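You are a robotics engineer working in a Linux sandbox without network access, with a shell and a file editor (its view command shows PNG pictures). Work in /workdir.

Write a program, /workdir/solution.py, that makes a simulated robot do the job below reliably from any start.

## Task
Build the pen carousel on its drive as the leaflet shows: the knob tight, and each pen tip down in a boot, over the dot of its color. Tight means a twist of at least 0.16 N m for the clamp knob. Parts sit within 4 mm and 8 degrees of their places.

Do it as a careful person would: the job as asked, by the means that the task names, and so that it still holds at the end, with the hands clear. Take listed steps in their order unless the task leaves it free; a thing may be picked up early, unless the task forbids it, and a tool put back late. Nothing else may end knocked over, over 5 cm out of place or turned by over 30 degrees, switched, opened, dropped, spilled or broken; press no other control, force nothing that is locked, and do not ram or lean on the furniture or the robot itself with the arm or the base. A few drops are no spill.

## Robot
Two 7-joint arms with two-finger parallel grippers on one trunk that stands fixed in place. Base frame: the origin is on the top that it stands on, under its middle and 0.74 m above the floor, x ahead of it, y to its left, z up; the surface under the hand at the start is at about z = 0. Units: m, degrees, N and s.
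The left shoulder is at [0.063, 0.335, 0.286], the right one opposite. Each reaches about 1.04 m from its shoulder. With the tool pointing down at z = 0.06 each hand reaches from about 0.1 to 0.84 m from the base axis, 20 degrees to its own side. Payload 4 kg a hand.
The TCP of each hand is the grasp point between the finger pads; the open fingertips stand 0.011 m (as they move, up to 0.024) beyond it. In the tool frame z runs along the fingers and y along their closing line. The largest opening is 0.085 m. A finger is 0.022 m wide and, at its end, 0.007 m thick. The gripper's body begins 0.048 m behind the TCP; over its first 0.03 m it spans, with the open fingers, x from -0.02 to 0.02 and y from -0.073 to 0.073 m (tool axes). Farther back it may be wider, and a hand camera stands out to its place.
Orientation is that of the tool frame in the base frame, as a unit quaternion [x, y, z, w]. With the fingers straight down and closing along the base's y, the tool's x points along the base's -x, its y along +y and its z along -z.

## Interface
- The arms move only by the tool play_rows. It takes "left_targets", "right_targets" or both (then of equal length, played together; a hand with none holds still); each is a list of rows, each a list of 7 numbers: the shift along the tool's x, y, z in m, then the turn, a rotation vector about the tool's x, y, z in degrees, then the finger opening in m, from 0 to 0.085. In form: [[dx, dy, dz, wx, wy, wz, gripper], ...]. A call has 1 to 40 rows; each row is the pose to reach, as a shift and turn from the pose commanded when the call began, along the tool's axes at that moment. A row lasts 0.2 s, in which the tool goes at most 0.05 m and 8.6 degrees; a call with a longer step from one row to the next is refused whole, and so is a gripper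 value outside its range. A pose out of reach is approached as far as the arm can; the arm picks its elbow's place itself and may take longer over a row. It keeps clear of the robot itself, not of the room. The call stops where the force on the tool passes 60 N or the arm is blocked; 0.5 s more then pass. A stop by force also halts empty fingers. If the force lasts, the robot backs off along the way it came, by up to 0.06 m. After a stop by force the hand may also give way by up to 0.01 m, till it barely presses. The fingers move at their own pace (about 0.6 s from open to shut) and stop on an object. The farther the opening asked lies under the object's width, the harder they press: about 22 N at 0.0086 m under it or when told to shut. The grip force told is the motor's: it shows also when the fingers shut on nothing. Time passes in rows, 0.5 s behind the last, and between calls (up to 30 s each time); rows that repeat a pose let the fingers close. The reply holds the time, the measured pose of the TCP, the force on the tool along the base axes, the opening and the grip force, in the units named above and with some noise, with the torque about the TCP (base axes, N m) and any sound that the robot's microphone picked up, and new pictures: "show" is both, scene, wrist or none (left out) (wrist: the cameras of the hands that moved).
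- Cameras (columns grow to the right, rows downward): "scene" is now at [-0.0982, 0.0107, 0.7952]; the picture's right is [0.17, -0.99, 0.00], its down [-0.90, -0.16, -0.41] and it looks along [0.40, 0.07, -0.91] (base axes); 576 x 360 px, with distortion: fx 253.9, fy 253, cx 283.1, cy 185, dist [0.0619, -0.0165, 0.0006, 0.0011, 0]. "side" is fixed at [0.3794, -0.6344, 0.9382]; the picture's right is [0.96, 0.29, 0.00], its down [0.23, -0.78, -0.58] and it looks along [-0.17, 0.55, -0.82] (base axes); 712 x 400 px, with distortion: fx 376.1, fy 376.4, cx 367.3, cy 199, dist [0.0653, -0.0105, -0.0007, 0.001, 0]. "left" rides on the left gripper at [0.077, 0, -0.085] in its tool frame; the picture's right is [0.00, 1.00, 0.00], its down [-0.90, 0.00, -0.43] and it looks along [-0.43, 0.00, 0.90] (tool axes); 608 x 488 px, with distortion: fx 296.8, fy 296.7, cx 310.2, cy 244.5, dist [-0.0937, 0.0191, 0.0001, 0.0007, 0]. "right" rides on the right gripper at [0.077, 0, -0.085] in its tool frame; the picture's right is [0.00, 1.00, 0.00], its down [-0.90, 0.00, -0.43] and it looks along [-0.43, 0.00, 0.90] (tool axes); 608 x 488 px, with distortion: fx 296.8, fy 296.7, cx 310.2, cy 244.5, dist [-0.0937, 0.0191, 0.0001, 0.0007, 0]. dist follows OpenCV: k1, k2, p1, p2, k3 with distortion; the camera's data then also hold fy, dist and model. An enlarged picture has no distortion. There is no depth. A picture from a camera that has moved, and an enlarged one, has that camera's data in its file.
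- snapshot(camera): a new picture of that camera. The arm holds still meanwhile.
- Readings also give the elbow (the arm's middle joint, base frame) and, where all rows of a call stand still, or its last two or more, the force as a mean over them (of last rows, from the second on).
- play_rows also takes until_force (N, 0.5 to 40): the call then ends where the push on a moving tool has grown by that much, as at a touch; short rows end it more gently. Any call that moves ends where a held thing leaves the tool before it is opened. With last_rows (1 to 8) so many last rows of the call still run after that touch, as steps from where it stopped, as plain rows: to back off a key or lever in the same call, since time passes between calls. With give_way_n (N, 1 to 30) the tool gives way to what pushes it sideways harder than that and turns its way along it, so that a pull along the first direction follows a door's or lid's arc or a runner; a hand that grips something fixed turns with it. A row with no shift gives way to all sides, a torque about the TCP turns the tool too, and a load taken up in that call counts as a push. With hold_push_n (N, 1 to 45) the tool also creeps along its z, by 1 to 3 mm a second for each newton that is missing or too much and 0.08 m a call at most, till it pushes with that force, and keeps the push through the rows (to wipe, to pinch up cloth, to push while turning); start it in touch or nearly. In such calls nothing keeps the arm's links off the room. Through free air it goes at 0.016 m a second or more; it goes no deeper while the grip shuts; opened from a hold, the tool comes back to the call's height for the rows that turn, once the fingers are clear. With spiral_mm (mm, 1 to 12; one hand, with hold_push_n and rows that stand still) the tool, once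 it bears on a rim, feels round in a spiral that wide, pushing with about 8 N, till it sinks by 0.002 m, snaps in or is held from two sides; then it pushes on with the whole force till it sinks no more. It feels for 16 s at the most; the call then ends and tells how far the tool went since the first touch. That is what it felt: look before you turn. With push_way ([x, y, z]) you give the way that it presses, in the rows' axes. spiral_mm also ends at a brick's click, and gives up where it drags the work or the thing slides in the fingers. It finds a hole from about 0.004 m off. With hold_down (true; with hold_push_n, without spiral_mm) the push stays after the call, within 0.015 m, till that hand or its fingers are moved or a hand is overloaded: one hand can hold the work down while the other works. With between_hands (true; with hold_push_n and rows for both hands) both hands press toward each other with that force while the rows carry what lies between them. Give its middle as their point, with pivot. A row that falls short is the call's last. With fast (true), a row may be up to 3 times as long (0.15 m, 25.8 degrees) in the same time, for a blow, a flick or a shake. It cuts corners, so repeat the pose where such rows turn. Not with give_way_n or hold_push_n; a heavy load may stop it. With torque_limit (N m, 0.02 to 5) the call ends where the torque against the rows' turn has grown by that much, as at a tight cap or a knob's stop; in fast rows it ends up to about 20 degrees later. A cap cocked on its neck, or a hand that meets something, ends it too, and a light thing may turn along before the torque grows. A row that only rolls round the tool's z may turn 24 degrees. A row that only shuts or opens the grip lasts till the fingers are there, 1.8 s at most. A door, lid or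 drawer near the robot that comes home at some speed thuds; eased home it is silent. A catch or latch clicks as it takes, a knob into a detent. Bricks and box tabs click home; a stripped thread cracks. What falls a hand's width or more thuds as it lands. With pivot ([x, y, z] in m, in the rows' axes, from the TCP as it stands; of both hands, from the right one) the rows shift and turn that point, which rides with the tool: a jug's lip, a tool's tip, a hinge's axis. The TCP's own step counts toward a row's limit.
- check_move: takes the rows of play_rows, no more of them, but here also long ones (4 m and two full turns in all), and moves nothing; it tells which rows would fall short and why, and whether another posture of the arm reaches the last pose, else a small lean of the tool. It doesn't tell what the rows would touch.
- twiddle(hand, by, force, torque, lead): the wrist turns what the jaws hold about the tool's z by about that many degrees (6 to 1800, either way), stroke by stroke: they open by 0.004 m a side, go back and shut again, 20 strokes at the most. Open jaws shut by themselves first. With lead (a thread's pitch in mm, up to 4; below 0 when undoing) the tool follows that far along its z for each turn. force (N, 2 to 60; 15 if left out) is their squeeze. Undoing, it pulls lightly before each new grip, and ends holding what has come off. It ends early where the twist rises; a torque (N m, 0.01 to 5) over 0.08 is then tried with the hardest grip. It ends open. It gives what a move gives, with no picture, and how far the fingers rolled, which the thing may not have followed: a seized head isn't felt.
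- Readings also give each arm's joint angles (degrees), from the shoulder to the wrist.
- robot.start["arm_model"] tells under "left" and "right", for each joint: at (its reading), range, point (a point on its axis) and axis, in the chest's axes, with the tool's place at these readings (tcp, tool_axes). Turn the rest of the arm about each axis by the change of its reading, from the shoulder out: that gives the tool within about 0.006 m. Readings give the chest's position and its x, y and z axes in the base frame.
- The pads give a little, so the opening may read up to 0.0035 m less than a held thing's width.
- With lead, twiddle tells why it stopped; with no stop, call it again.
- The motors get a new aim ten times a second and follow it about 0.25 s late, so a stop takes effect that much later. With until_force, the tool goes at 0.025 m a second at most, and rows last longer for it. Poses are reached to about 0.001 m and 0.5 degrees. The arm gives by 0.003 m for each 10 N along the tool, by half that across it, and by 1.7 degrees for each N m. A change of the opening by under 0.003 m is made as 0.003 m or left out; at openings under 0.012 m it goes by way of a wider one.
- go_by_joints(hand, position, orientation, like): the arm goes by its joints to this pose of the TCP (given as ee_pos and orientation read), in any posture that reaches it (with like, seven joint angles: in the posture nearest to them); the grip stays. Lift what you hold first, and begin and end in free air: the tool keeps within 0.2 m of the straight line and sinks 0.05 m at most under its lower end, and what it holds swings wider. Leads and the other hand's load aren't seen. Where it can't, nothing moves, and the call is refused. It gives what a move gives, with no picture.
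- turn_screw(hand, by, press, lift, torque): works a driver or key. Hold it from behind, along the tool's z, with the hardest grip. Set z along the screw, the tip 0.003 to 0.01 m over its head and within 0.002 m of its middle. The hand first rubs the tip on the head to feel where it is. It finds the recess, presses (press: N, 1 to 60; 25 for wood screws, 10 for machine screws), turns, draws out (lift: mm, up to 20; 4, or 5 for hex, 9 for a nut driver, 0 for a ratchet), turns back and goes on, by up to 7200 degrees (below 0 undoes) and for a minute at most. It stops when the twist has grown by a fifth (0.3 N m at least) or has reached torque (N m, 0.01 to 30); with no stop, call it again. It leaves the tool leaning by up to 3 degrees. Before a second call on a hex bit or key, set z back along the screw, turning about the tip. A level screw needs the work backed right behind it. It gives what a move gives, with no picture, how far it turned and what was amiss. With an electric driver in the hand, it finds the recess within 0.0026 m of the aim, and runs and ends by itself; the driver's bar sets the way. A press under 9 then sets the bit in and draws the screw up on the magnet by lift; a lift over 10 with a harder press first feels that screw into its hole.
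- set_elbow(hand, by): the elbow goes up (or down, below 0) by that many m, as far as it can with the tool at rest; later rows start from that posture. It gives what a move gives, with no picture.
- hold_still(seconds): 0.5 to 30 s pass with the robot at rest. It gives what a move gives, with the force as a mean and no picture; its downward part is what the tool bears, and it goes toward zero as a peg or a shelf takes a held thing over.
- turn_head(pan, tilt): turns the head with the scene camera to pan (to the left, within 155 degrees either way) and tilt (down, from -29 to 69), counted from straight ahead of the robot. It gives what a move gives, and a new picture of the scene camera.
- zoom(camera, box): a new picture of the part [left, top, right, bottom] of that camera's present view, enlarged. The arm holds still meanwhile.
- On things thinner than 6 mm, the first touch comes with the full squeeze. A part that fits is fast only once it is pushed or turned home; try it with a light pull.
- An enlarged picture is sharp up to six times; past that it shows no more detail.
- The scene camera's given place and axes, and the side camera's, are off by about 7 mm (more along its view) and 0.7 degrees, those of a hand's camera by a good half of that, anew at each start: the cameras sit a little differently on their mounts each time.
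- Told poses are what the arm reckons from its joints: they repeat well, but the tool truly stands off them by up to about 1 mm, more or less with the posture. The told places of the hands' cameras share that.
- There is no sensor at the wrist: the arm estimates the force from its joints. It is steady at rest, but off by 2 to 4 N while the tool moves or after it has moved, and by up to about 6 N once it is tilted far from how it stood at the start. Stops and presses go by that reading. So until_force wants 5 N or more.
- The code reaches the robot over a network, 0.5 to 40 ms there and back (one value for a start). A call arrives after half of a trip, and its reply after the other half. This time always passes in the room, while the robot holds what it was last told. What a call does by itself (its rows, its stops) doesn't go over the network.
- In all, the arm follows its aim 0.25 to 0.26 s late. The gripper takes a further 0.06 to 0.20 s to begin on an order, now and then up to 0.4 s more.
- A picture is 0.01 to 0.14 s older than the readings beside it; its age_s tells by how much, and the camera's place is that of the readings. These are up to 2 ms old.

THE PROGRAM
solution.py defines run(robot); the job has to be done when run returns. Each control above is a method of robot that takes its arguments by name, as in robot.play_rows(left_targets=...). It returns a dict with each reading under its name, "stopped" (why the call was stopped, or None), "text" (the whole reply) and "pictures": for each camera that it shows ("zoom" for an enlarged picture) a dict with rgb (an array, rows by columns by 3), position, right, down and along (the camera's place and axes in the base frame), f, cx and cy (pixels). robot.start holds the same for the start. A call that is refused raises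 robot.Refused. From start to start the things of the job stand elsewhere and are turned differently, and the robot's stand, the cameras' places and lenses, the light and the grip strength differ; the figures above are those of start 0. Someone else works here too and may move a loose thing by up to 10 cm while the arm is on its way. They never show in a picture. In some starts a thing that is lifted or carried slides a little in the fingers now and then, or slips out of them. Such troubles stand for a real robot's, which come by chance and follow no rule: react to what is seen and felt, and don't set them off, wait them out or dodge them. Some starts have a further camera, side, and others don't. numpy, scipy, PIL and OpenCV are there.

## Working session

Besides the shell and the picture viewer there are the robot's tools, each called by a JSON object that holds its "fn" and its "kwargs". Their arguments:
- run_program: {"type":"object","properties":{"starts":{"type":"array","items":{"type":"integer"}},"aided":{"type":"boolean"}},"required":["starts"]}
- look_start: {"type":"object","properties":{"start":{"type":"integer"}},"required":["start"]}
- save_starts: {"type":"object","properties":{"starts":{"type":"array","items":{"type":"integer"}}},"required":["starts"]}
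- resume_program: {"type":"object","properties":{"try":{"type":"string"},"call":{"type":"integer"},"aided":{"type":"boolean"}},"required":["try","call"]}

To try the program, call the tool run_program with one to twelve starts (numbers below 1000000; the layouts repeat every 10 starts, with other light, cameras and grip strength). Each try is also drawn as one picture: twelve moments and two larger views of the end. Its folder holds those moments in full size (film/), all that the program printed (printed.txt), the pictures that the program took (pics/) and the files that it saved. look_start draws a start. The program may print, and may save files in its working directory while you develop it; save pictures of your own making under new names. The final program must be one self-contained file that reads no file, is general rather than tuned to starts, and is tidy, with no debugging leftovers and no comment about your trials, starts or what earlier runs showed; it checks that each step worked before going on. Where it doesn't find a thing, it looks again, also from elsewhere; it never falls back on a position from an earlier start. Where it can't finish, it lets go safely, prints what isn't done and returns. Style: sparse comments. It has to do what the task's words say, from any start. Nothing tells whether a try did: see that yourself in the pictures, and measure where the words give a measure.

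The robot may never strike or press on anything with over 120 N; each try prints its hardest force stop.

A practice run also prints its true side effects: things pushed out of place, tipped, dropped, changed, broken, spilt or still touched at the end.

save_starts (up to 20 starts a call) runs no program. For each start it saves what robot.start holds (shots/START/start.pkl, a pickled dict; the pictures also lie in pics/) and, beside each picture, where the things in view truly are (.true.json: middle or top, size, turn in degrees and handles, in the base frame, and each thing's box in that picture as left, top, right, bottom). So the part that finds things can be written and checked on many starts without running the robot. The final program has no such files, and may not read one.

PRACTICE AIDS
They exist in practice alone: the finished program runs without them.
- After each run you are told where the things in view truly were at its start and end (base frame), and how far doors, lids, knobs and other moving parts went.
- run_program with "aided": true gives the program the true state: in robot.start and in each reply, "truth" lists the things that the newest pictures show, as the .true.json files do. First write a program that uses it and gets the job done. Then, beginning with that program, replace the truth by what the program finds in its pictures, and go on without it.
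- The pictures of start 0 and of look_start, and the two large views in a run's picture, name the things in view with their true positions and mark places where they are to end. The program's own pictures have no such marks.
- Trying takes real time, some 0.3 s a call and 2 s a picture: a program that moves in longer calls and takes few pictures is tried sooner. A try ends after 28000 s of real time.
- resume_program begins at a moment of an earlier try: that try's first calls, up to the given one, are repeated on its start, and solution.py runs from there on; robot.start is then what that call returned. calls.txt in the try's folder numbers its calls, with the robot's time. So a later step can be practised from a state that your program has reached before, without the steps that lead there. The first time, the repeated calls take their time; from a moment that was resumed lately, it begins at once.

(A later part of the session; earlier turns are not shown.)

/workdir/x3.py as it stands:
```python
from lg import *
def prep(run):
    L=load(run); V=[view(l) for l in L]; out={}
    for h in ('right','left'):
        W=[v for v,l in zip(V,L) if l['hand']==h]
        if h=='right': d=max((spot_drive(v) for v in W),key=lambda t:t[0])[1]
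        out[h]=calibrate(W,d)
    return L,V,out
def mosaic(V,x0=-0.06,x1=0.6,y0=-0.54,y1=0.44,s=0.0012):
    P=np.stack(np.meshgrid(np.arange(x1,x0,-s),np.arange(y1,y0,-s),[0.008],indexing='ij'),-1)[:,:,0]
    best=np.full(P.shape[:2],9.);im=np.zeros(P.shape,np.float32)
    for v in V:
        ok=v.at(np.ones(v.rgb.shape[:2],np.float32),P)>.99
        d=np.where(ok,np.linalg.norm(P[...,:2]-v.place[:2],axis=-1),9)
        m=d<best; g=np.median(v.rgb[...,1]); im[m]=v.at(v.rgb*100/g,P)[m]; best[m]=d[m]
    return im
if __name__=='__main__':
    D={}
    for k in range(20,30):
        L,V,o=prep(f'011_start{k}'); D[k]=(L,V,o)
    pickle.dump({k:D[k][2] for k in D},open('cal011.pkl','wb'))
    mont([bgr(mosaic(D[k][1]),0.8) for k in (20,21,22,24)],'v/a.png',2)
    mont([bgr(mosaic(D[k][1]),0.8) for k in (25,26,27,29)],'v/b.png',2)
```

```bash
cd /workdir && cat src/f_survey.py
```

```text
RACK_TOP, RACK_HALF, WOOD = 0.034, (0.0897, 0.0422), np.array([0.66, -0.75, 0, 0])


def find_rack(views):
    """The wooden rack as a block, or None."""
    points = GRID + RACK_TOP * UP
    shown = sum(view.at(np.ones_like(view.wood), points) for view in views)
    wood = (sum(view.at(view.wood, points) for view in views) / np.maximum(shown, 1)).astype(np.float32)
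    offsets, best = patch(0, 0.12, CELL), (0.5, None)
    for yaw in range(0, 180, 5):
        beyond = outside(block((0, 0), 0, 0, RACK_HALF, yaw), offsets)
        inner, outer = beyond <= 0, (beyond > 0.004) & (beyond < 0.02)
        score = cv2.filter2D(wood, -1, (inner / inner.sum() - 2 * outer / outer.sum()).astype(np.float32))
        if score.max() > best[0]:
            best = score.max(), (points[np.unravel_index(score.argmax(), score.shape)], rot("z", yaw))
    if best[1] is None:
        return None
    centre, frame = best[1]
    corners = np.array([[1, 1, 0], [-1, 1, 0], [-1, -1, 0], [1, -1, 0], [1, 1, 0]]) * [*RACK_HALF, 0] @ frame.T + centre
    border = np.vstack([np.linspace(a, b, 42)[1:-1] for a, b in zip(corners, corners[1:])])
    ways = np.repeat(unit(np.diff(corners, axis=0)), 40, 0)
    view = min(views, key=lambda v: np.abs(v.pixel(border) - v.size / 2).max() + 1000 * apart(v.place, centre))
    p, axes, _ = fit_edges([(view, view.cover())], lambda _, p, axes: (p + border @ axes.T, ways @ axes.T),
                           np.eye(3)[:2], [UP], centre, (0.006, 0.004, 0.002))
    return block(p + axes @ centre, RACK_TOP, 0, RACK_HALF, bearing((axes @ frame)[:, 0]))


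def tabs(centre, way, reach):
    """The low tabs, with their screws, that hold a fixture down."""
    places = [at_height(centre, 0) + side * reach * heading(way) for side in (-1, 1)]
    return [b for p in places for b in (block(p, 0.003, 0, (0.011, 0.011), way), block(p, 0.006, 0.0045))]


def hull(prism):
    return np.vstack([rim(prism, z) for z in np.linspace(0, min(prism[6], 0.3), 4)])


class Lookout:
    """Keeps the room's account up to date from the hands' cameras."""

    def __init__(self, robot):
        self.robot, self.room = robot, Room()
        self.arms = left, right = [Arm(robot, name, self.room) for name in ("left", "right")]
        left.other, right.other = right, left
        mast_and_back = block((-0.3, 0), 0.9, 0.05, (0.3, 0))
        self.room.posts = [block(arm.shoulder, 0.33, 0.048) for arm in self.arms] + [mast_and_back]
        self.drive = self.flats = None
        self.busy, self.dead_ends = left, 0

    def loose(self):
        return [part for part in self.room.parts if not part.fitted]

    def loose_pens(self):
        return [part for part in self.loose() if part.kind == "pen"]

    def park(self, arm):
        place = np.array([0.36, 0.33 if arm.side > 0 else -0.45, 0.4])
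        if np.linalg.norm(arm.p - place) > 0.01:
            if not arm.go_to(place, tool_axes([0])):
                raise Trouble("the %s arm can't get out of the way" % arm.name)
            arm.at_rest = arm.bulk()

    def use(self, arm):
        self.busy = arm.other
        self.park(arm.other)
        self.busy = arm

    def sweep(self, arm, shift):
        """Pictures of the arm's half of the table."""
        self.use(arm)
        views = []
        for turn, y in enumerate((0.32, 0.08) if arm.side > 0 else (-0.42, -0.15)):
            for x, tilt in ((0.43, 0), (0.29, 0), (0.17, 10))[::1 - 2 * turn]:
                if arm.go_to([x + shift, y - shift * arm.side, 0.34], tool_axes([0], tilt)):
                    views.append(arm.zoom([124, 0, 484, 290]))
        return views

    def survey(self):
        views = []
        for arm in self.arms[::-1]:
            for shift in (0, 0.04, -0.04):
                own = self.sweep(arm, shift)
                if self.learn_drive(arm, own):
                    break
            else:
                raise Trouble("the drive's dots don't show")
            views += own
        self.map_room(views)

    def learn_drive(self, arm, views):
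        """Looks at the drive from three sides; False if it doesn't show well."""
        score, rough = max((spot_drive(view) for view in views), key=lambda spot: spot[0], default=(0, None))
        rough = rough if self.drive is None else self.drive
        if score < 0.35 and self.drive is None:
            return False
        from_drive = np.linalg.norm(GRID[..., :2] - rough[:2], axis=-1)
        self.room.to_unknown = np.maximum(self.room.to_unknown, 0.21 - from_drive)
        self.room.fixtures = [block(rough, 0.105, 0.02)]
        close = []
        for spin, z in ((-100, 0.16), (0, 0.19), (100, 0.17)):
            frames = tool_axes(bearing(rough[:3] - arm.shoulder) + spin * arm.side + np.array([-10, 10]))
            if arm.go_to(at_height(rough, z) - 0.03 * frames[..., 0], frames):
                close.append(arm.look(rough[:3], 0.1))
        return self.adjust(arm, views, close, rough)

    def adjust(self, arm, views, close, rough):
        """Sets the arm's camera mount and colours, and its offset from the arm that saw the drive first."""
        drive, mount, dots, error = calibrate(views + close, rough)
        print("cal", arm.name, drive, mount, len(dots), round(error, 2))  # DEV
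        if len(dots) < 18 or error > 0.6 or len({dot[0] for dot in dots}) < 8:
            return False
        self.drive = drive if self.drive is None else self.drive
        arm.mount, arm.offset, arm.palette = mount, drive[:3] - self.drive[:3], Palette(views, dots)
        arm.p = arm.p - arm.offset
        for view in views:
            view.place = view.place - arm.offset
            arm.palette.read(view)
        return True

    def map_room(self, views):
        """Enters the fixtures, the free ground and the parts."""
        room, drive = self.room, self.drive
        round_plate = at_height(drive, 0) + 0.09 * heading(drive[3] + 45 * np.arange(8) + np.array([[-4], [0], [4]]))
        bare = np.max([view.at(view.mat, round_plate) for view in views], 0).sum(0)
        self.flats = drive[3] + 45 * np.argmax(bare[:4] + bare[4:])
        room.fixtures = [block(drive, DRIVE_TOP, 0.005, (0.0735, 0.0735), self.flats),
                         block(drive, 0.09, 0, (0.006, 0.006), self.flats), block(drive, 0.102, 0.003)]
        room.fixtures += tabs(drive, self.flats + 90, 0.0895)
        room.rack = find_rack(views)
        if room.rack:
            room.fixtures += [room.rack] + tabs(room.rack, room.rack[2], 0.1005)
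        found = pick_out([part for view in views for part in self.candidates(view)])
        free = sum(view.at(view.mat, GRID) > 0.6 for view in views) > 0
        for prism in room.fixtures + [b for part in found if part.score > 0.72 for b in part.blocks()]:
            free |= outside(prism, GRID) < 0.02
        free = ndimage.binary_opening(free, iterations=2)
        room.wall = max(0.5, float(np.median(np.where(free, GRID[..., 1], 0).max(1)[100:150])) - 0.02)
        free |= GRID[..., 0] < 0.12
        labels, _ = ndimage.label(~free)
        free |= np.bincount(labels.ravel())[labels] * CELL ** 2 < 0.003
        room.to_unknown, room.unknown_top = ndimage.distance_transform_edt(free) * CELL, 0.3
        self.take_stock(found)

    def sight(self, view, skip=None):
        """A view with its cover by all known things but one."""
        solids = [hull(prism) for prism in self.room.posts]
        solids += [rim(b, z) for b in self.room.fixtures for z in np.arange(b[6], min(b[6], 0.025) - 1e-6, -0.004)]
        return view, view.cover(solids + [s for part in self.room.parts if part is not skip for s in part.solids()])

    def detect(self, sight, kinds=SHAPES):
        return detect(*sight, self.room.posts + [b for b in self.room.fixtures if b[6] > 0.02], kinds)

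    def candidates(self, view):
        sight = self.sight(view)
        parts = [refine([sight], part) for part in self.detect(sight)]
        for part in parts:
            part.score = (part.score + part.support) / 2 + 0.01 * math.log(view.focal / view.depth(part.p) / 1000)
            if part.kind == "pen":
                part.unlike = unlike_dots([sight], part)
        return parts

    def take_stock(self, found):
        """Keeps the likeliest of these parts, as many as the kit has, and gives each pen its dot."""
        found = sorted((part for part in found if part.score > 0.55 and self.room.free_radius(part.middle) > 0.008),
                       key=lambda part: -part.score)
        for kind in TINTS:
            self.room.parts += [part for part in found if part.kind == kind][:8 if kind == "boot" else 1]
        pens = [part for part in found if part.kind == "pen"]
        cost = np.reshape([np.minimum(pen.unlike, 1.5) - 3 * pen.score for pen in pens], (-1, 8))
        for i, dot in zip(*linear_sum_assignment(cost)):
            if pens[i].unlike[dot] < 1.2:
                pens[i].dot = int(dot)
                self.room.parts.append(pens[i])

    def track(self, views, part):
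        """Corrects a loose part's place from close views; False if it doesn't lie there like that."""
        def merit(fit):
            pitch = max(abs(fit.axes[2, 2]) - max(abs(part.axes[2, 2]), 0.15) - 0.03, 0)
            shift = max(apart(fit.middle, part.middle) - 0.008, 0)
            return fit.support - 0.1 * (fit.axes[:, 2] @ part.axes[:, 2] < 0) - pitch - 5 * shift

        sights = [self.sight(view, part) for view in views]
        found = refine(sights, part)
        first = merit(found)  # DEV
        if merit(found) < 0.85:
            guesses = [part.moved(0.005 * way, np.eye(3)) for way in ROUND[::8]] + self.detect(sights[0], [part.kind])
            fits = [refine(sights, guess) for guess in guesses if apart(guess.middle, part.middle) < 0.02]
            found = max([found] + fits, key=merit)
        print("   track", part.kind, (found.middle - part.middle) * 1000, "%.2f" % first, round(merit(found), 2), "flipped" * bool(found.axes[:, 2] @ part.axes[:, 2] < 0), "open %.2f" % openness(sights, found) * (part.kind == "boot"))  # DEV
        if merit(found) < 0.62 or (part.kind == "boot" and abs(found.axes[2, 2]) > 0.9 and openness(sights, found) < 0):
            return False
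        part.p, part.axes = found.p, found.axes
        return True

    def check_colour(self, sights, pen):
        """Trades the pen's dot with another loose pen's if it clearly has that one's colour."""
        unlike = unlike_dots(sights, pen)
        like = min(self.loose_pens(), key=lambda other: unlike[other.dot])
        print("   colour", pen.dot, unlike.round(2))  # DEV
        if unlike[like.dot] < unlike[pen.dot] - 0.25:
            pen.dot, like.dot = like.dot, pen.dot
            raise Trouble("the pen has another colour than it seemed")

    def likeness(self, view, part):
        """How far each pixel has the part's colour, where no known thing of that colour explains it."""
        room, dots = self.room, tint_of(chroma(60 * view.dots), view.dots.mean(1))
        own, *tints = [dots[p.dot] if p.kind == "pen" else TINTS[p.kind] for p in [part] + room.parts]
        things = [(tint, other.solids()) for tint, other in zip(tints, room.parts)]
        things += [(tint, [place + DOT_RADIUS * ROUND]) for tint, place in zip(dots, dot_places(self.drive))]
        things += [(TINTS["guide"], [hull(prism) for prism in room.fixtures if prism is not room.rack])]
        things += [(tint, [hull(room.rack)]) for tint in (TINTS["knob"], WOOD) if room.rack]
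        alike = [s for tint, solids in things if tint @ own > 0.6 for s in solids]
        known = view.cover([hull(prism) for prism in room.posts] + alike)
        known = ndimage.maximum_filter(known, int(view.focal / 100) | 3) > -1
        return np.where(known, UNSURE, ndimage.binary_fill_holes((view.tint @ own > 0.75) & ~known)).astype(np.float32)

    def spots(self, views, part):
        """Where the views show unexplained patches of the part's colour and size."""
        spots = []
        for view in views:
            coloured = (self.likeness(view, part) > 0.5).astype(np.uint8)
            patches = cv2.morphologyEx(coloured, cv2.MORPH_OPEN, np.ones((4, 4)))
            _, _, sizes, middles = cv2.connectedComponentsWithStats(patches)
            for area, spot in zip(sizes[1:, cv2.CC_STAT_AREA], view.ground(middles[1:], 0.01)):
                share = area * (view.depth(spot) / view.focal / part.radius) ** 2 / math.pi
                spots += [spot] if 0.25 < share < 5 and self.room.free_radius(spot) > 0.004 else []
        return spots

    def overview(self, place):
        for arm in (self.busy, self.busy.other):
            self.use(arm)
            frames = tool_axes(bearing(place - arm.shoulder) + np.arange(-135, 136, 45))
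            if arm.go_to(at_height(place, 0.28), frames):
                return [arm.zoom([124, 0, 484, 290])]
        return []

    def circle(self, spot):
        """Close views of a spot from three sides, or from two if no more can be reached."""
        frames = tool_axes(np.arange(0, 360, 20)[:, None], np.array([15, 0, -20, -45])).reshape(-1, 3, 3)
        places = spot - 0.16 * frames[..., 2]
        rays = unit(places + frames @ LENS - spot)
        lines = spot + rays[:, None] * np.linspace(0.02, 0.2, 10)[:, None]
        barred = (self.room.gaps(np.dstack([lines, 0 * lines[..., 0]])) <= 0).mean(1)
        novelty, views = np.minimum(0.4 + np.linalg.norm(rays[:, :2], axis=1), 0.9), []
        for arm in (self.busy, self.busy.other):
            self.use(arm)
            while len(views) < 3:
                new = novelty > 0.35
                if not arm.go_to(places[new], frames[new], 3 * (novelty - barred)[new]):
                    break
                views.append(arm.look(spot, 0.075))
                novelty = np.minimum(novelty, np.linalg.norm(rays - unit(views[-1].place - spot), axis=1))
            if len(views) > 1:
                return views
        return []

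    def hunt(self, part, spot):
        """Enters the part if it lies near the spot, in whatever way."""
        sights = [self.sight(view) for view in self.circle(spot)]
        print("hunt", part.kind, part.dot, spot, len(sights))  # DEV
        guesses = [guess for sight in sights[:2] for guess in self.detect(sight, [part.kind])]
        found = sights and locate(sights, [self.likeness(view, part) for view, _ in sights], part, spot, guesses)
        if found:
            found.dot = part.dot
            self.room.parts.append(found)
        return bool(found)

    def find(self, kind, dot, place):
        """Looks for a missing part round a place, on the drive and all over the mat; False if it shows nowhere."""
        part, tried = Part(kind, place, np.eye(3), dot), []
        shift = (0.0, 0.04, -0.04)[self.dead_ends % 3]
        for arm in (None, self.busy, self.busy.other):
            spots = self.spots(self.sweep(arm, shift) if arm else self.overview(place), part)
            spots = sorted(spots, key=lambda spot: apart(spot, place))
            on_drive = [at_height(self.drive, 0.04)] * (apart(place, self.drive) < 0.15)
            for spot in spots[:3] + on_drive + spots[3:8] * bool(arm):
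                if all(apart(spot, other) > 0.025 for other in tried):
                    tried.append(spot)
                    if self.hunt(part, spot):
                        return True
        self.dead_ends += 1
        return False
```

```bash
cd /workdir && cat src/g_plan.py
```

```text
Seat = namedtuple("Seat", "kind dot")
Plan = namedtuple("Plan", "cost arm part p axes q width opening stroke", defaults=[None])
# A part's width where it is held, the fingertips' height on it, its seat's height, and from how high it may fall in.
Fit = namedtuple("Fit", "width hold seat fall")
FITS = {"wheel": Fit(0.028, 0.011, 0.029, 0.003), "boot": Fit(0.016, 0.011, 0.0335, 0.0022),
        "sleeve": Fit(0.025, 0.006, 0.053, 0.025), "guide": Fit(0.028, 0.009, 0.07, 0.003),
        "knob": Fit(0.0292, 0.013, 0.0975, 0.0025), "pen": Fit(0.012, 0.044, 0.042, 0.014)}
# Lean toward the cap, the fingertips' distance from the nib, width and drawback for a lying pen.
PEN_HOLDS = [(57, 0.0405, 0.012, 0), (45, 0.0435, 0.012, 0.1), (35, 0.047, 0.012, 0.4), (20, 0.048, 0.012, 0.2),
             (0, 0.0485, 0.012, 0.2), (0, 0.021, 0.012, 0.1), (-20, 0.0215, 0.012, 0.1), (-40, 0.024, 0.012, 0.2),
             (-57, 0.028, 0.012, 0.3), (0, COLLAR, 0.0164, 0), (25, COLLAR, 0.0164, 0.1), (-25, COLLAR, 0.0164, 0.1),
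             (0, 0.058, 0.012, 0.8), (0, 0.011, 0.012, 0.8)]
# Lean toward the top, and drawback, for any other part that lies on its side.
TOPPLED_HOLDS = [(45, 0), (35, 0.2), (55, 0.2), (20, 2), (0, 2), (-30, 2.2)]
BACK_OFF, CARRY, HOVER = 0.085, 0.07, 0.125


def tip_height(tilt):
    """The middle of the fingertips over the ground, with their lower corner just clear of it."""
    return 0.0015 + 0.011 * math.sin(math.radians(abs(tilt)))


def standing_holds(part):
    fit, inverted = FITS[part.kind], part.axes[2, 2] < 0
    stand = part.flipped() if inverted else part
    leans = [(-45, 0), (45, 0)] if inverted else [(tilt, 0) for tilt in (0, -15, 15, -30, 30)]
    for tilt, aside in leans + [(0, -0.005), (0, 0.005)]:
        tip = stand.along(max(part.height / 2 if inverted and tilt else fit.hold, tip_height(tilt)))
        for axes in stand.axes @ tool_axes(np.arange(0, 360, 15), tilt):
            yield tip + aside * axes[:, 0], axes, fit.width, abs(tilt) / 25 + abs(aside) * (700 if inverted else 200)


def lying_holds(part):
    fit, way = FITS[part.kind], bearing(part.axes[:, 2])
    lowest = max(np.vstack(part.solids())[:, 2].min(), 0)
    toppled = [(lean, 0.62 * part.height, fit.width, drawback) for lean, drawback in TOPPLED_HOLDS]
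    for lean, distance, width, drawback in PEN_HOLDS if part.kind == "pen" else toppled:
        on_axis = part.along(distance)
        ground = max(lowest, on_axis[2] - part.radius - 0.003)
        tip = at_height(on_axis, ground + max(tip_height(lean), part.radius - 0.007))
        shallow = at_height(on_axis, min(on_axis[2], part.middle[2]))
        for turn in (180, 0):
            yield tip, tool_axes(way + turn, -lean if turn else lean), width, drawback + 0.2 * (not turn)
            for roll in (0, -8, 8, -16, 16) if lean == 0 else []:
                axes = tool_axes(way + turn, 0, roll)
                yield shallow + 0.0025 * axes[:, 2], axes, width, drawback + 1 + abs(roll) / 12
    by_the_ends = tool_axes(way + np.array([[-90], [90]]), np.arange(-45, 46, 15)).reshape(-1, 3, 3)
    for axes in by_the_ends if part.kind != "pen" else []:
        for depth, aside in itertools.product((0.003, -0.002), (0, -0.005, 0.005)):
            tip = part.middle + depth * axes[:, 2] + aside * axes[:, 0]
            yield tip, axes, part.height, 3 + abs(axes[2, 0]) + 60 * (abs(aside) - depth)


def holds(part):
    """Ways to take a resting part: the middle of the fingertips, tool axes, width and drawback."""
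    return list(standing_holds(part) if abs(part.axes[2, 2]) > 0.77 else lying_holds(part))


def strokes(pen, way, length):
    """Ways to push a lying pen with the shut fingers, or to roll it under them: TCP, tool axes, stroke and drawback."""
    rear = pen.middle - way * ((pen.middle - np.vstack(pen.solids())) @ way).max()
    for spin, tilt in itertools.product(range(0, 360, 90), range(-45, 46, 15)):
        axes = tool_axes(bearing(way) + spin, tilt)
        for rise, aside in itertools.product((0.0005, 0.005), (0, -0.004, 0.004)):
            p = at_height(rear, tip_height(tilt) + rise) + aside * np.cross(UP, way) - fingertip(0) * axes[:, 2]
            balls = posed(hand_balls(0), p, axes)
            low = balls[balls[:, 2] < 0.014]
            lead = ((low[:, :3] - rear) @ way + low[:, 3]).max()
            yield p - (lead + 0.003) * way, axes, (length + 0.003) * way, abs(tilt) / 45 + 100 * (rise + abs(aside))
        rolls = tilt == spin % 180 == 0 and abs(way @ pen.axes[:, 2]) < 0.5 and length < 0.017
        for aside in (0, -0.003, 0.003) if rolls else []:
            p = pen.middle + (pen.radius + fingertip(0)) * UP + aside * axes[:, 1] + (0.0085 - length) * way
            yield p, axes, 2 * length * way, 0.7 + 100 * abs(aside)


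class Planner(Lookout):
    """Chooses arms, grips and postures."""

    def __init__(self, robot):
        super().__init__(robot)
        self.laid = Counter()

    def carrier(self):
        """The wheel or guide that went onto the spindle last."""
        return next((part for part in self.room.parts[::-1] if part.fitted and part.large), None)

    def seated(self, seat, spin=0.0, rise=0.0):
        carrier = self.carrier()
        centre = carrier.p if carrier else self.drive[:3]
        if seat.dot is not None:
            play = wrap(bearing(carrier.axes[:, 0]) - self.flats, 45)
            centre = centre + 0.042 * heading(self.drive[3] + play + 45 * seat.dot)
        return Part(seat.kind, at_height(centre, FITS[seat.kind].seat + rise), rot("z", self.flats + spin), seat.dot)

    def rate(self, arm, p, axes, opening, rise, skip=()):
        """The cost of working at each of these poses, and the postures backed off from it, at it and risen."""
        back = p - BACK_OFF * axes[..., 2]
        path = np.stack([back, p, p + rise * UP, (back + p + 0.035 * UP) / 2], 1)
        balls = posed(hand_balls(opening), path[:, [0, 1, 3]], axes[:, None])
        gap = self.room.gaps(balls, skip).min((1, 2))
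        lowest = (balls[:, 1, :, 2] - balls[:, 1, :, 3] * np.where(balls[:, 1, :, 3] > 0.01, 1.2, 0.7)).min(1)
        cost, q = np.full(len(p), np.inf), np.zeros((len(p), 3, 7))
        free = np.flatnonzero((gap > 0.001) & (lowest > 0))
        if len(free):
            q[free], merit = arm.posture(path[free, :3], axes[free, None])
            cramped = 2.5 * np.maximum(1 - gap[free] / 0.008, 0) ** 2 + 0.3 * np.maximum(1 - gap[free] / 0.02, 0)
            across = 4 * np.maximum(-arm.side * p[free, 1] - 0.12, 0)
            cost[free] = np.where(merit > 0, cramped + across + 1.5 * (1 - merit) ** 2, np.inf)
        for failed in arm.failed:
            same = (np.linalg.norm(p - failed.p, axis=1) < 0.006) & (axes[..., 2] @ failed.axes[:, 2] > 0.98)
            cost += 1.5 * same + 0.5 * (np.abs(q[:, 1] - failed.q[1]).max(1) < 25)
        return cost, q

    def grips(self, part, arms, skip):
        """Plans to take a part, the cheapest first."""
        options, plans = holds(part), []
        for width in {option[2] for option in options}:
            tips, axes, _, drawback = map(np.array, zip(*(option for option in options if option[2] == width)))
            p = tips - fingertip(width) * axes[..., 2]
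            for arm in arms:
                for room, risk in ((0.012, 0), (0.007, 0.25), (0.004, 0.7)):
                    cost, q = self.rate(arm, p, axes, width + room, CARRY, skip)
                    cost += drawback + risk + np.abs(q[:, 0] - arm.q).max(1) / 200 + 0.2 * (arm is not self.busy)
                    plans += [Plan(cost[i], arm, part, p[i], axes[i], q[i], width, width + room)
                              for i in np.flatnonzero(np.isfinite(cost))]
        return sorted(plans, key=lambda plan: plan.cost)

    def placing(self, arm, load, seat, width, q_now, skip=()):
        """The cheapest plan to seat a part that lies like load in the tool frame, or None."""
        targets = [self.seated(seat, spin, min(FITS[seat.kind].fall / 4, 0.003))
                   for spin in np.arange(0, 360, 90 if load.large else 15)]
        axes = np.array([target.axes @ load.axes.T for target in targets])
        if axes[0, 2, 2] > -0.5 or abs(axes[0, 2, 1]) > 0.3:
            return None
        p = targets[0].p - axes @ load.p
        cost, q = self.rate(arm, p, axes, width + 0.005, HOVER - targets[0].p[2], skip)
        cost += np.abs(q[:, 2] - q_now).max(1) / 200
        i = cost.argmin()
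        plan = Plan(cost[i], arm, targets[i], p[i], axes[i], q[i], width, width + 0.005)
        return plan if np.isfinite(plan.cost) else None

    def plan_grip(self, part, seat, arms, detour):
        """The best grip, counting the way into the seat or else a detour by the mat; None if there is none."""
        best = None
        for plan in self.grips(part, arms, [part]):
            if best and plan.cost > best.cost - 0.2:
                break
            load = part.within(plan.p, plan.axes)
            onward = seat and self.placing(plan.arm, load, seat, plan.width, plan.q[2], [part])
            cost = plan.cost + (onward.cost if onward else detour * bool(seat))
            if not best or cost < best.cost:
                best = plan._replace(cost=cost)
        return best

    def plan_stroke(self, pen, moved, way, length, arms):
        """The best stroke on a pen, once it has been moved like that; it may brush other pens aside."""
        p, axes, stroke, drawback = map(np.array, zip(*strokes(moved, way, length)))
        plans = []
        for arm in arms:
            cost, q = self.rate(arm, p, axes, 0, CARRY, [pen])
            cost += self.rate(arm, p + stroke, axes, 0, 0, self.loose_pens())[0] / 2
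            cost += drawback + np.abs(q[:, 0] - arm.q).max(1) / 200
            i = cost.argmin()
            if np.isfinite(cost[i]):
                plans.append(Plan(cost[i], arm, pen, p[i], axes[i], q[i], length, 0, stroke[i]))
        return min(plans, key=lambda plan: plan.cost, default=None)

    def plan_nudge(self, pen, arms):
        """The first of the fewest strokes that make a lying pen easier to grip; None if there is no need or no way."""
        def hardship(part):
            return min([plan.cost for plan in self.grips(part, self.arms, [pen])] + [20])

        def blocked(part):
            balls = part.balls()
            return (self.room.gaps(balls, pens) < least).any() or self.room.gaps(balls, [pen]).min() < -0.003

        if pen.kind != "pen" or abs(pen.axes[2, 2]) > 0.4 or (now := hardship(pen)) < 4:
            return None
        pens, ways = self.loose_pens(), heading(bearing(pen.axes[:, 2]) + np.array([90, -90, 180]))
        least = np.minimum(self.room.gaps(pen.balls(), pens), 0.002) - 0.001
        depth, lengths = (2, (5, 10, 15, 25)) if now < 20 else (5, (4, 6.5, 9, 11.5, 15, 20, 25, 30))
        front, seen = [(pen, None, 1)], [pen.p]
        for _ in range(depth):
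            reached = []
            for (start, first, spent), way in itertools.product(front, ways):
                for length in np.array(lengths) / 1000:
                    moved = start.moved(length * way, np.eye(3))
                    if blocked(moved):
                        break
                    new = all(apart(moved.p, p) > 0.002 for p in seen)
                    if new and (plan := self.plan_stroke(pen, start, way, length, arms)):
                        seen.append(moved.p)
                        reached.append((moved, first or plan, spent + plan.cost / 4 + 20 * length))
            cost, first = min(((hardship(moved) + spent, first) for moved, first, spent in reached),
                              key=lambda pair: pair[0], default=(now, None))
            if cost < now:
                return first._replace(cost=cost)
            front = reached[::1 + len(reached) // 20]
        return None

    def plan_for(self, part, seat, arms):
        detour, nudge = 4 + 3 * self.laid[seat], self.plan_nudge(part, arms)
        if nudge:
            return nudge._replace(cost=nudge.cost + detour * bool(seat))
        return self.plan_grip(part, seat, arms, detour)

    def free_spots(self, arm):
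        """Spots of the mat that lie well apart, the roomiest and handiest first."""
        spots = patch(np.array([0.33, 0, 0.02]), 0.48, 0.03).reshape(-1, 3)
        spots = spots[np.abs(spots[:, 0] - 0.33) < 0.2]
        room = self.room.gaps(np.column_stack([spots, np.full(len(spots), 0.05)])) + 0.05
        stretch = np.abs(np.linalg.norm(spots - arm.shoulder, axis=1) - 0.48)
        effort = np.linalg.norm(spots - arm.p, axis=1) / 2 + stretch - 8 * room
        chosen = []
        for i in np.argsort(effort):
            if room[i] > 0.03 and all(apart(spots[i], other) > 0.08 for other in chosen):
                chosen.append(spots[i])
        return chosen

    def laying(self, arm, load, seat, width):
        """A plan to put the load on a free spot of the mat, so that it can be taken well from there; or None."""
        tilts = np.arange(-60, 61)
        rise = (tool_axes(0, tilts) @ load.axes[:, 2])[:, 2]
        stands = load.kind != "pen" and rise.max() > 0.99
        tilt = tilts[rise.argmax() if stands else (np.abs(rise) + np.abs(tilts) / 300).argmin()]
        frames, hand = tool_axes(np.arange(0, 360, 30), tilt), hand_balls(width + 0.008)
        height = max(0.0007 - (np.vstack(load.solids()) @ frames[0, 2]).min(),
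                     (1.25 * hand[:, 3] - hand[:, :3] @ frames[0, 2]).max())
        best, enough = None, 3.0
        for spot in self.free_spots(arm):
            p = (spot - frames @ load.middle) * [1, 1, 0] + height * UP
            cost, q = self.rate(arm, p, frames, width + 0.008, CARRY)
            cost += np.abs(q[:, 2] - arm.q).max(1) / 200
            for i in np.argsort(cost)[:np.isfinite(cost).sum()]:
                laid = load.moved(p[i], frames[i])
                again = self.plan_grip(laid, seat, self.arms, 12)
                total = cost[i] + (again.cost if again else 15)
                if not best or total < best.cost:
                    best = Plan(total, arm, laid, p[i], frames[i], q[i], width, width + 0.008)
                enough += 0.1
                if best.cost < enough:
                    return best
        return best
```

```bash
cd /workdir && cat src/h_job.py
```

```text
# The pens of the leaflet's last two steps, as their dots' colours relative to the mat.
PEN_STEPS = [
    {"orange": (2.9, 0.93, 0.14), "purple": (0.8, 0.21, 1.66), "blue": (0.11, 0.5, 2.0), "green": (0.17, 1.16, 0.4)},
    {"yellow": (3.3, 2.6, 0.48), "brown": (0.74, 0.3, 0.14), "red": (2.1, 0.24, 0.22), "black": (0.17, 0.2, 0.24)}]
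KNOB_DOWN, KNOB_TORQUE = 0.09, 0.3


class Builder(Planner):
    def __init__(self, robot):
        super().__init__(robot)
        self.steps = [[Seat("wheel", None)], [Seat("boot", dot) for dot in range(8)]]
        self.steps += [[Seat(kind, None)] for kind in ("sleeve", "guide", "knob")]
        self.names, self.lost, self.tight = {}, [], False

    def add_pen_steps(self):
        names = [name for step in PEN_STEPS for name in step]
        colours = [colour for step in PEN_STEPS for colour in step.values()]
        dots = linear_sum_assignment([mismatch(colour, self.busy.palette.dots) for colour in colours])[1]
        pens = [Seat("pen", int(dot)) for dot in dots]
        self.names = {seat: name + " pen" for seat, name in zip(pens, names)}
        self.steps += [pens[:4], pens[4:]]

    def name(self, thing):
        return self.names.get((thing.kind, thing.dot), thing.kind)

    def empty(self, seats):
        filled = [(part.kind, part.dot) for part in self.room.parts if part.fitted]
        return [seat for seat in seats if seat not in filled]

    def matching(self, seat):
        return [part for part in self.loose()
                if part.kind == seat.kind and (part.kind != "pen" or part.dot == seat.dot)]

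    def sits(self, part, seat):
        seated = self.seated(seat)
        off = part.along(part.height) - seated.along(part.height)
        return math.hypot(*off[:2]) < 0.003 and abs(off[2]) < 0.002 and part.axes[2, 2] > 0.992

    def lose(self, part):
        self.room.parts.remove(part)
        self.lost.append((part.kind, part.dot, part.middle))

    def choose(self, seats):
        """A plan, and its seat if any: for what has fallen onto the drive, the handiest part, or one in its way."""
        seats = seats[:1] if seats[0].kind == "boot" else seats
        pairs = [(part, seat) for seat in seats for part in self.matching(seat)]
        strays = [part for part in self.loose() if apart(part.middle, self.drive) < 0.07]
        if strays:
            pairs = [(part, dict(pairs).get(part) if len(strays) == 1 else None) for part in strays]
        if not pairs:
            self.lost.append((*seats[0], self.drive[:3]))
            raise Trouble("the %s isn't in sight" % self.name(seats[0]))
        plans = []
        for part, seat in sorted(pairs, key=lambda pair: -pair[0].p[1] * self.busy.side):
            plan = self.plan_for(part, seat, self.arms)
            plans += [(plan, seat)] if plan else []
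            if plan and plan.cost < 2.5:
                break
        if not plans:
            return self.plan_room(pairs[0][0], seats[0].kind if strays else None), None
        plan, seat = min(plans, key=lambda pair: pair[0].cost)
        for other in self.loose() if plan.cost > 7.5 else []:
            easier = 0 < apart(other.middle, plan.part.middle) < 0.03 and self.plan_for(other, None, self.arms)
            if easier and easier.cost < plan.cost - 4.5:
                return easier, None
        return plan, seat

    def plan_room(self, stuck, kind):
        """A plan to take away a neighbour of a part, loose or of that kind."""
        for part in sorted(self.room.parts, key=lambda part: apart(part.middle, stuck.middle)):
            if 0 < apart(part.middle, stuck.middle) < 0.07 and (not part.fitted or part.kind == kind):
                plan = self.plan_for(part, None, self.arms)
                if plan:
                    return plan
        self.lose(stuck)
        self.dead_ends += 1
        raise Trouble("the fingers have no room at the " + self.name(stuck))

    def come_near(self, plan):
        """Goes to where the grip begins; gives the view from there, after one from above if that one is flat."""
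        arm, middle, views = plan.arm, plan.part.middle, []
        back, radius = -BACK_OFF * plan.axes[:, 2], 0.07 if plan.part.large else 0.05
        self.use(arm)
        if unit(plan.p + back + plan.axes @ LENS - middle)[2] < 0.7:
            frames = tool_axes(bearing(plan.axes[:, 0]) + np.arange(-90, 91, 30), -15)
            views += [arm.look(middle, radius)] if arm.go_to(middle - 0.14 * frames[..., 2], frames) else []
        arm.reach(plan, back, plan.q[0])
        return views + [arm.look(middle, radius)]

    def approach(self, plan, seat):
        """Goes near the part and looks at it; gives the plan for the part as it lies now."""
        part = plan.part
        for attempt in range(5):
            arm, views = plan.arm, self.come_near(plan)
            if not self.track(views, part):
                self.lose(part)
                raise Trouble("the %s isn't where it was" % self.name(part))
            if part.kind == "pen" and not part.fitted:
                self.check_colour([self.sight(views[0], part)], part)
            for other in self.loose():
                if other is not part and apart(other.middle, part.middle) < 0.04:
                    self.track(views, other)
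            plan = self.plan_for(part, seat, [arm]) or self.plan_for(part, seat, [arm.other])
            if not plan:
                break
            if plan.arm is arm and np.abs(plan.q[0] - arm.q).max() < 12:
                return plan
            if plan.arm is arm and attempt > 1:
                arm.reach(plan, -BACK_OFF * plan.axes[:, 2], plan.q[0])
                return plan
        raise Trouble("there is no good grip on the " + self.name(part))

    def descend(self, plan):
        """Goes to a plan's pose from straight above it."""
        arm = plan.arm
        arm.move(plan.p + 0.035 * UP, plan.axes, opening=plan.opening)
        if arm.stopped or arm.lower(plan.p) > 0.0025 or apart(arm.p, plan.p) > 0.003:
            arm.shun(plan)
            raise Trouble("the fingers didn't get down to the " + self.name(plan.part))

    def nudge(self, plan):
        arm, pen, before = plan.arm, plan.part, plan.part.middle
        print("nudge", pen.dot, arm.name, "cost %.1f" % plan.cost, pen.middle, plan.width, plan.stroke, plan.p, round(math.degrees(math.asin(plan.axes[2, 0]))))  # DEV
        arm.grip(0)
        self.descend(plan)
        rolling = np.linalg.norm(plan.stroke) > 1.9 * plan.width
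        start = plan.p - 0.002 * rolling * UP
        arm.move(start)
        arm.move(start + plan.stroke, step=0.003, until_force=15)
        pen.p += (0.8 if rolling else 1) * plan.width * unit(plan.stroke)
        arm.move(arm.aim[0] + 0.035 * UP, step=0.012)
        arm.move(plan.p - BACK_OFF * plan.axes[:, 2], opening=0.03)
        if not self.track([arm.look(pen.middle, 0.05)], pen):
            self.lose(pen)
        elif apart(pen.middle, before) < 0.002:
            arm.shun(plan)

    def way_out(self, part):
        """The level shift that draws a part out from under the rack."""
        rack, points = self.room.rack, np.vstack(part.solids())
        if not rack or part.middle[2] > RACK_TOP or outside(rack, points).min() > 0:
            return np.zeros(3)
        centre, way = at_height(rack, 0), heading(rack[2] + 90)
        way = way * np.sign((part.middle - centre) @ way)
        return way * min(RACK_HALF[1] + 0.004 - ((points - centre) @ way).min(), 0.05)

    def take(self, plan):
        arm, part = plan.arm, plan.part
        print("take", part.kind, part.dot, arm.name, "cost %.1f" % plan.cost, part.middle, plan.width, plan.opening, round(math.degrees(math.asin(plan.axes[2, 0]))))  # DEV
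        self.descend(plan)
        arm.grip(max(plan.width - 0.008, 0))
        if arm.stopped or arm.squeeze < 2 or not arm.opening + 0.0015 < arm.width < plan.width + 0.006:
            arm.shun(plan)
            raise Trouble("the fingers didn't get the " + self.name(part))
        self.room.parts.remove(part)
        arm.load = part.within(arm.p, arm.axes)
        arm.load.fitted = False
        if abs(arm.load.axes[1, 2]) < 0.5:
            arm.load.p[1] -= arm.load.along(FITS[part.kind].hold)[1]
        out = self.way_out(part)
        for shift, step in [(out + 0.002 * UP, 0.008)] * bool(out.any()) + [(out + CARRY * UP, 0.015)]:
            arm.move(plan.p + shift, step=step)
            arm.check_load()

    def look_at_load(self, arm):
        """Corrects how the load sits in the fingers; False if it has slid too far to tell."""
        part = arm.load.moved(arm.p, arm.axes)
        if part.kind == "boot":
            part.shape = part.shape * [1, 1, 1, 0.88, 1, 0.88]
        view = arm.look(part.middle, 0.06 if part.large else 0.035)
        sights, ray, closing = [(view, view.cover())], unit(part.middle - view.place), arm.axes[:, 1]
        across = np.cross(closing, ray)
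        turns = [part.axes[:, 2]] * part.large + [ray] * (part.kind == "pen")
        found = fit_part(sights, part, [closing, across], turns)
        pitched = fit_part(sights, found, [closing, across], [closing] + turns, reaches=(0.002, 0.001, 0.0007, 0.0005))
        print("   load", part.kind, arm.axes.T @ (found.middle - part.middle) * 1000, "%.2f" % found.support, Rotation.from_matrix(part.axes @ pitched.axes.T).as_rotvec(degrees=True) @ arm.axes, "%.2f" % pitched.support)  # DEV
        if part.kind == "pen":
            whole = fit_part(sights, pitched, np.eye(3), [closing, ray], reaches=(0.001, 0.0007, 0.0005, 0.0005))
            print("      pen", arm.axes.T @ (whole.middle - part.middle) * 1000, Rotation.from_matrix(part.axes @ whole.axes.T).as_rotvec(degrees=True) @ arm.axes, "%.2f" % whole.support)  # DEV
            found = whole if whole.support > 0.78 else found
            steady = found.support > 0.5
        else:
            slid = (found.middle - part.middle) @ across
            steady = found.support > 0.3 and abs(slid) < 0.0015 and pitched.axes[:, 2] @ part.axes[:, 2] > 0.992
            found.p -= slid * across
        if steady:
            arm.load = Part(part.kind, found.p, found.axes, part.dot).within(arm.p, arm.axes)
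        return steady

    def look_at_carrier(self, arm):
        """Corrects the pose of the wheel or guide, which have some play on the spindle."""
        carrier = self.carrier()
        if carrier:
            view = arm.look(carrier.middle, 0.065)
            centred = Part(carrier.kind, at_height(self.drive, carrier.p[2]), carrier.axes)
            found = fit_part([self.sight(view, carrier)], centred, view.across(carrier.middle), [UP],
                             reaches=(0.0025, 0.001, 0.0007))
            play = wrap(bearing(found.axes[:, 0]) - self.flats, 45)
            print("   carrier", (found.p - centred.p) * 1000, "%.1f %.2f" % (play, found.support))  # DEV
            if found.support > 0.5 and apart(found.p, self.drive) < 0.0025 and abs(play) < 4:
                carrier.p, carrier.axes = at_height(found.p, carrier.p[2]), found.axes

    def deliver(self, arm, seat, width):
        """Puts the load into its seat; False if it doesn't go in as it is held."""
        plan, misses = self.placing(arm, arm.load, seat, width, arm.q), 0
        for attempt in range(5):
            if not plan or misses > 1:
                break
            if attempt == 0 or np.abs(plan.q[2] - arm.q).max() > 12:
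                arm.reach(plan, (HOVER - plan.part.p[2]) * UP, plan.q[2])
            if not self.look_at_load(arm):
                break
            self.look_at_carrier(arm)
            plan = self.placing(arm, arm.load, seat, width, arm.q)
            if not plan or np.abs(plan.q[2] - arm.q).max() > 12:
                continue
            above = plan.p + (HOVER - plan.part.p[2]) * UP
            arm.move(above, plan.axes)
            arm.check_load()
            rise = plan.part.p[2] - FITS[seat.kind].seat
            fall = rise + arm.lower(plan.p)
            if seat.kind == "boot" and FITS["boot"].fall <= fall < 0.01 and arm.squeeze > 2:
                print("   feel", "%.1f" % (fall * 1000), (arm.p - plan.p) * 1000)  # DEV
                fall = rise + arm.feel_in(plan.p)
            print("   seat", seat, "fall %.1f" % (fall * 1000), "cost %.1f" % plan.cost, (arm.p - plan.p) * 1000)  # DEV
            if arm.squeeze < 2:
                raise Trouble("the %s slipped out" % self.name(seat))
            if fall < FITS[seat.kind].fall:
                self.release(plan)
                self.confirm(arm, plan.part)
                return True
            misses += 1
            arm.move(above, step=0.015)
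            arm.check_load()
        return False

    def release(self, plan):
        arm = plan.arm
        arm.grip(plan.opening)
        arm.load = None
        self.room.parts.append(plan.part)
        arm.move(arm.aim[0] + 0.035 * UP, step=0.015)
        arm.move(plan.p - BACK_OFF * plan.axes[:, 2])

    def confirm(self, arm, part):
        """Counts a part that was just let go as fitted, if it shows in its seat."""
        part.p[2] = FITS[part.kind].seat
        view = arm.look(part.middle, 0.07 if part.large else 0.035)
        found = fit_part([self.sight(view, part)], part, view.across(part.middle), [UP] * part.large,
                         reaches=(0.003, 0.0015, 0.0007))
        print("   confirm", part.kind, (found.middle - part.middle) * 1000, round(found.support, 2))  # DEV
        if found.support < 0.55 or np.linalg.norm(found.middle - part.middle) > 0.002:
            self.lose(part)
            raise Trouble("the %s doesn't seem to sit right" % self.name(part))
        part.p, part.axes, part.fitted = at_height(found.p, part.p[2]), found.axes, True

    def review(self, kind):
        """Looks at the carousel from all sides; False if a part of that kind doesn't sit in its seat."""
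        views, good = self.circle(at_height(self.drive, 0.05)), True
        for part in [part for part in self.room.parts if part.kind == kind and part.fitted]:
            found = fit_part([self.sight(view, part) for view in views], part, np.eye(3))
            print("   review", kind, part.dot, (found.middle - self.seated(Seat(kind, part.dot)).middle) * 1000, round(found.support, 2))  # DEV
            if found.support < 0.5 or not self.sits(found, Seat(kind, part.dot)):
                self.lose(part)
                good = False
        return good

    def set_down(self, arm, seat):
        plan = self.laying(arm, arm.load, seat, arm.width)
        if not plan:
            raise Trouble("there is no free spot for the " + self.name(arm.load))
        print("lay", plan.part.middle, "cost %.1f" % plan.cost)  # DEV
        arm.reach(plan, CARRY * UP, plan.q[2])
        arm.lower(plan.p)
        self.release(plan)
        self.laid[seat] += 1
        plan.part.p[2] -= np.vstack(plan.part.solids())[:, 2].min()

    def tighten(self):
        """Screws the knob down, with the arm whose elbow has room to swing."""
        arm, knob = self.arms[1], next(part for part in self.room.parts if part.kind == "knob")
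        self.use(arm)
        p = knob.along(0.011 + fingertip(0.03))
        arm.grip(0.042)
        if not arm.go_to(p + 0.04 * UP, tool_axes(bearing(p - arm.shoulder) + np.array([30, 60]))):
            raise Trouble("the knob is out of reach")
        if arm.lower(p) > 0.002:
            raise Trouble("the fingers met something at the knob")
        rises = 0
        for _ in range(8):
            arm.read(self.robot.twiddle(hand=arm.name, by=900, force=15, torque=KNOB_TORQUE, lead=1))
            arm.aim = arm.p, arm.axes
            rises = rises + 1 if "rose to the torque" in (arm.stopped or "") else 0
            if rises == 2:
                break
        arm.move(arm.p + 0.05 * UP, opening=0.042)
        knob.p[2] = KNOB_DOWN
        found = fit_part([self.sight(view, knob) for view in self.circle(at_height(self.drive, 0.08))], knob, np.eye(3))
        print("   knob", found.p, round(found.support, 2), rises)  # DEV
        self.tight = rises == 2 and found.support > 0.45 and abs(found.p[2] - KNOB_DOWN) < 0.002
        if not self.tight:
            knob.p[2] = (KNOB_DOWN + FITS["knob"].seat) / 2
            raise Trouble("the knob isn't down and tight")

    def free_hand(self):
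        """After a setback: lifts the hand clear, and puts down what it still holds."""
        arm = self.busy
        if arm.load is None or arm.squeeze < 2 or arm.width < 0.001:
            if arm.load is not None:
                self.lost.append((arm.load.kind, arm.load.dot, arm.load.moved(arm.p, arm.axes).middle))
            arm.load = None
            if arm.squeeze > 1 or arm.opening < 0.012:
                arm.grip(arm.width + 0.006)
        if arm.p[2] < 0.15:
            arm.move(at_height(arm.p, 0.16), step=0.02)
        if arm.load is not None:
            arm.check_load()
            self.set_down(arm, None)

    def advance(self, step):
        """One try to get on with a step; True once it is done and checked."""
        while self.lost:
            self.find(*self.lost[0])
            del self.lost[0]
        for seat in self.empty(step):
            for part in self.matching(seat):
                if self.sits(part, seat):
                    part.fitted, part.dot = True, seat.dot
        if self.empty(step):
            plan, seat = self.choose(self.empty(step))
            plan = self.approach(plan, seat)
            if plan.stroke is not None:
                self.nudge(plan)
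                return False
            self.take(plan)
            if not (seat and self.deliver(plan.arm, seat, plan.width)):
                self.set_down(plan.arm, seat)
            return False
        if step[0].kind == "knob":
            self.tighten()
        return len(step) == 1 or self.review(step[0].kind)

    def carry_out(self, step):
        trouble = None
        for _ in range(14 + 6 * len(step)):
            if trouble and self.dead_ends > 7:
                break
            try:
                if trouble:
                    self.free_hand()
                trouble = None
                if self.advance(step):
                    return
            except Exception as setback:
                print("TROUBLE", setback if isinstance(setback, Trouble) else __import__("traceback").format_exc()[-600:].replace(";", ","))  # DEV
                trouble = setback
        raise trouble or Trouble("the %s doesn't go in" % step[0].kind)

    def build(self):
        for arm in self.arms:
            self.park(arm)
        self.survey()
        self.add_pen_steps()
        for step in self.steps:
            lacking = [seat for i, seat in enumerate(step) if len(self.matching(seat)) <= i * (seat.kind == "boot")]
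            self.lost += [(*seat, self.drive[:3]) for seat in lacking]
        for step in self.steps[:-1] + [self.steps[-2] + self.steps[-1]]:
            self.carry_out(step)

    def withdraw(self):
        """Puts down what is still held, and takes the hand away."""
        for _ in range(3):
            with contextlib.suppress(Trouble):
                self.free_hand()
                self.park(self.busy)
                return
        arm = self.busy
        if arm.load is not None:
            arm.lower(at_height(arm.p, 0.02))
            arm.grip(arm.width + 0.01)
            arm.move(arm.p + 0.12 * UP)

    def undone(self):
        """What is still to do, in words."""
        left = ["fit the " + self.name(seat) for step in self.steps for seat in self.empty(step)]
        left += ["tighten the knob"] * (not self.tight) + ["fit the pens"] * (not self.names)
        return ", ".join(task + " (%d times)" % count * (count > 1) for task, count in Counter(left).items())


def run(robot):
    job = Builder(robot)
    try:
        job.build()
        print("Done: the carousel is built and the knob is tight.")
    except Exception as trouble:
        print("Not done (%s). Left to do: %s." % (trouble, job.undone() or "a last check"))
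    job.withdraw()
```

```bash
cd /workdir && cat tr.sh; grep -n "yellow\|nudge\|TROUBLE" runs/028_start105/printed.txt | head -40; cat x7.py | head -60; cat x9.py | head -40
```

```text
#!/bin/bash
# tr.sh RUN from to : trace lines of these calls
awk -v a=$2 -v b=$3 '/^[0-9]+ /{n=$1} n>=a && n<=b' runs/$1/trace.txt | sed -e 's/; the commanded pose is now the measured one//' -e "s/{'until_force': 10}/UF/" -e 's/  */ /g' | cut -c1-${4:-230}
1:486 the fingers have no room at the yellow pen
2:494 the fingers have no room at the yellow pen
3:502 the fingers have no room at the yellow pen
4:510 the fingers have no room at the yellow pen
5:518 the fingers have no room at the yellow pen
6:526 the fingers have no room at the yellow pen
7:534 the fingers have no room at the yellow pen
from lg import *
from sim import Fake
from x3 import mosaic
def world(run,k,cls=None):
    L=load(run); job=(cls or Lookout)(Fake(k%10)); V=[]
    for arm in job.arms: job.park(arm)
    for arm in job.arms[::-1]:
        W=[view(l) for l in L[:18] if l['hand']==arm.name]
        rough=job.drive if job.drive is not None else max(map(spot_drive,W[:6]),key=lambda t:t[0])[1]
        assert job.adjust(arm,W[:6],W[6:],rough); V+=W[:6]
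    job.map_room(V)
    return L,V,job
def picture(job,V):
    im=bgr(mosaic(V,x0=-.1),.8); px=lambda s:(np.c_[.44-s[:,1],.6-s[:,0]]/.0012).astype(np.int32)
    for p in job.room.parts:
        for s in p.solids(): cv2.polylines(im,[cv2.convexHull(px(s))],True,(0,255,255))
        cv2.putText(im,'%s %.2f'%(p.kind[:2] if p.dot is None else 'pu or br ye bk re gr bl'.split()[p.dot],p.score),(int((.44-p.p[1])/.0012)+12,int((.6-p.p[0])/.0012)),0,.4,(255,255,255))
    for b in job.room.fixtures+job.room.posts: cv2.polylines(im,[cv2.convexHull(px(rim(b,0)))],True,(255,0,255))
    for u in px(GRID[job.room.to_unknown==0][::3]): cv2.circle(im,tuple(u.tolist()),1,(0,0,255),-1)
    return im
if __name__=='__main__':
    ims=[]
    for k in map(int,sys.argv[1:]):
        t=time.time(); L,V,job=world(f'012_start{k}',k); P=job.room.parts
        print(k,round(time.time()-t),round(job.room.wall,2),round(job.flats),{n:sum(p.kind==n for p in P) for n in SHAPES},' '.join('%d:%.2f/%.2f'%(p.dot,p.unlike[p.dot],np.delete(p.unlike,p.dot).min()) for p in sorted((p for p in P if p.kind=='pen'),key=lambda p:p.dot)))
        if k==30: print(job.arms[0].palette.dots)
        ims.append(picture(job,V))
        r=job.room; pickle.dump(dict(fixtures=r.fixtures,wall=r.wall,to_unknown=r.to_unknown,drive=job.drive,flats=job.flats,dots=job.arms[0].palette.dots,parts=[(p.kind,p.p,p.axes,p.dot) for p in P]),open(f'v/room{k%10}.pkl','wb'))
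    mont(ims[:4],'v/a.png',2)
# offline planner check over saved rooms
from lg import *
from sim import Fake
def setup(k,cls):
    job=cls(Fake(k)); 
    for arm in job.arms: job.park(arm)
    d=pickle.load(open(f'v/room{k}.pkl','rb')); r=job.room
    r.fixtures,r.wall,r.to_unknown,r.unknown_top=d['fixtures'],d['wall'],d['to_unknown'],.3; job.drive,job.flats=d['drive'],d['flats']
    r.parts=[]; r.rack=next(b for b in r.fixtures if b[6]==RACK_TOP)
    if r.fixtures[1][6]>.1: r.fixtures[1:2]=[block(job.drive, 0.09, 0, (0.006, 0.006), job.flats), block(job.drive, 0.102, 0.003)]
    for kind,p,axes,dot in d['parts']:
        x=Part(kind,p,axes); x.dot=dot; r.parts.append(x)
    return job
def tilt(a): return np.degrees(np.arctan2(a[2,0],-a[2,2]))
SEATS=[Seat('wheel',None)]+[Seat('boot',k) for k in range(8)]+[Seat(n,None) for n in('sleeve','guide','knob')]+[Seat('pen',k) for k in(1,0,7,6,3,2,5,4)]
if __name__=='__main__':
  for k in map(int,sys.argv[1:]):
    job=setup(k,Planner); print('layout',k)
    for seat in SEATS:
        t=time.time()
        part=next(p for p in job.room.parts if p.kind==seat.kind and not p.fitted and (p.kind!='pen' or p.dot==seat.dot))
        plan=job.plan_grip(part,seat,job.arms); s='NONE'
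        if plan:
            load=part.moved(-plan.axes.T@plan.p,plan.axes.T); on=job.placing(plan.arm,load,seat,plan.width,plan.q[2],part)
            s='%s c%.1f t%.0f w%.0f o%.0f'%(plan.arm.name[0],plan.cost,tilt(plan.axes),plan.width*1e3,plan.opening*1e3)
            if on: s+=' -> c%.1f az%.0f t%.0f'%(on.cost,wrap(bearing(on.axes[:,0])-45*(seat.dot or 0)),tilt(on.axes))
            else:
                job.room.parts.remove(part); plan.arm.p,plan.arm.q,keep=plan.p+CARRY*UP,plan.q[2],(plan.arm.p,plan.arm.q)
                lay=job.laying(plan.arm,load,seat,plan.width); plan.arm.p,plan.arm.q=keep; job.room.parts.append(part)
                s+=' RELAY '+('c%.1f %s'%(lay.cost,lay.part.middle.round(2)) if lay else 'NONE')
        if seat.kind!='boot' or not plan or plan.cost>2 or seat.dot==0: print('  ',seat.kind,seat.dot,part.middle[:2].round(2),s,'%.1fs'%(time.time()-t))
        job.room.parts.remove(part); x=job.seated(seat); x.fitted=True; x.dot=seat.dot; job.room.parts.append(x)
```

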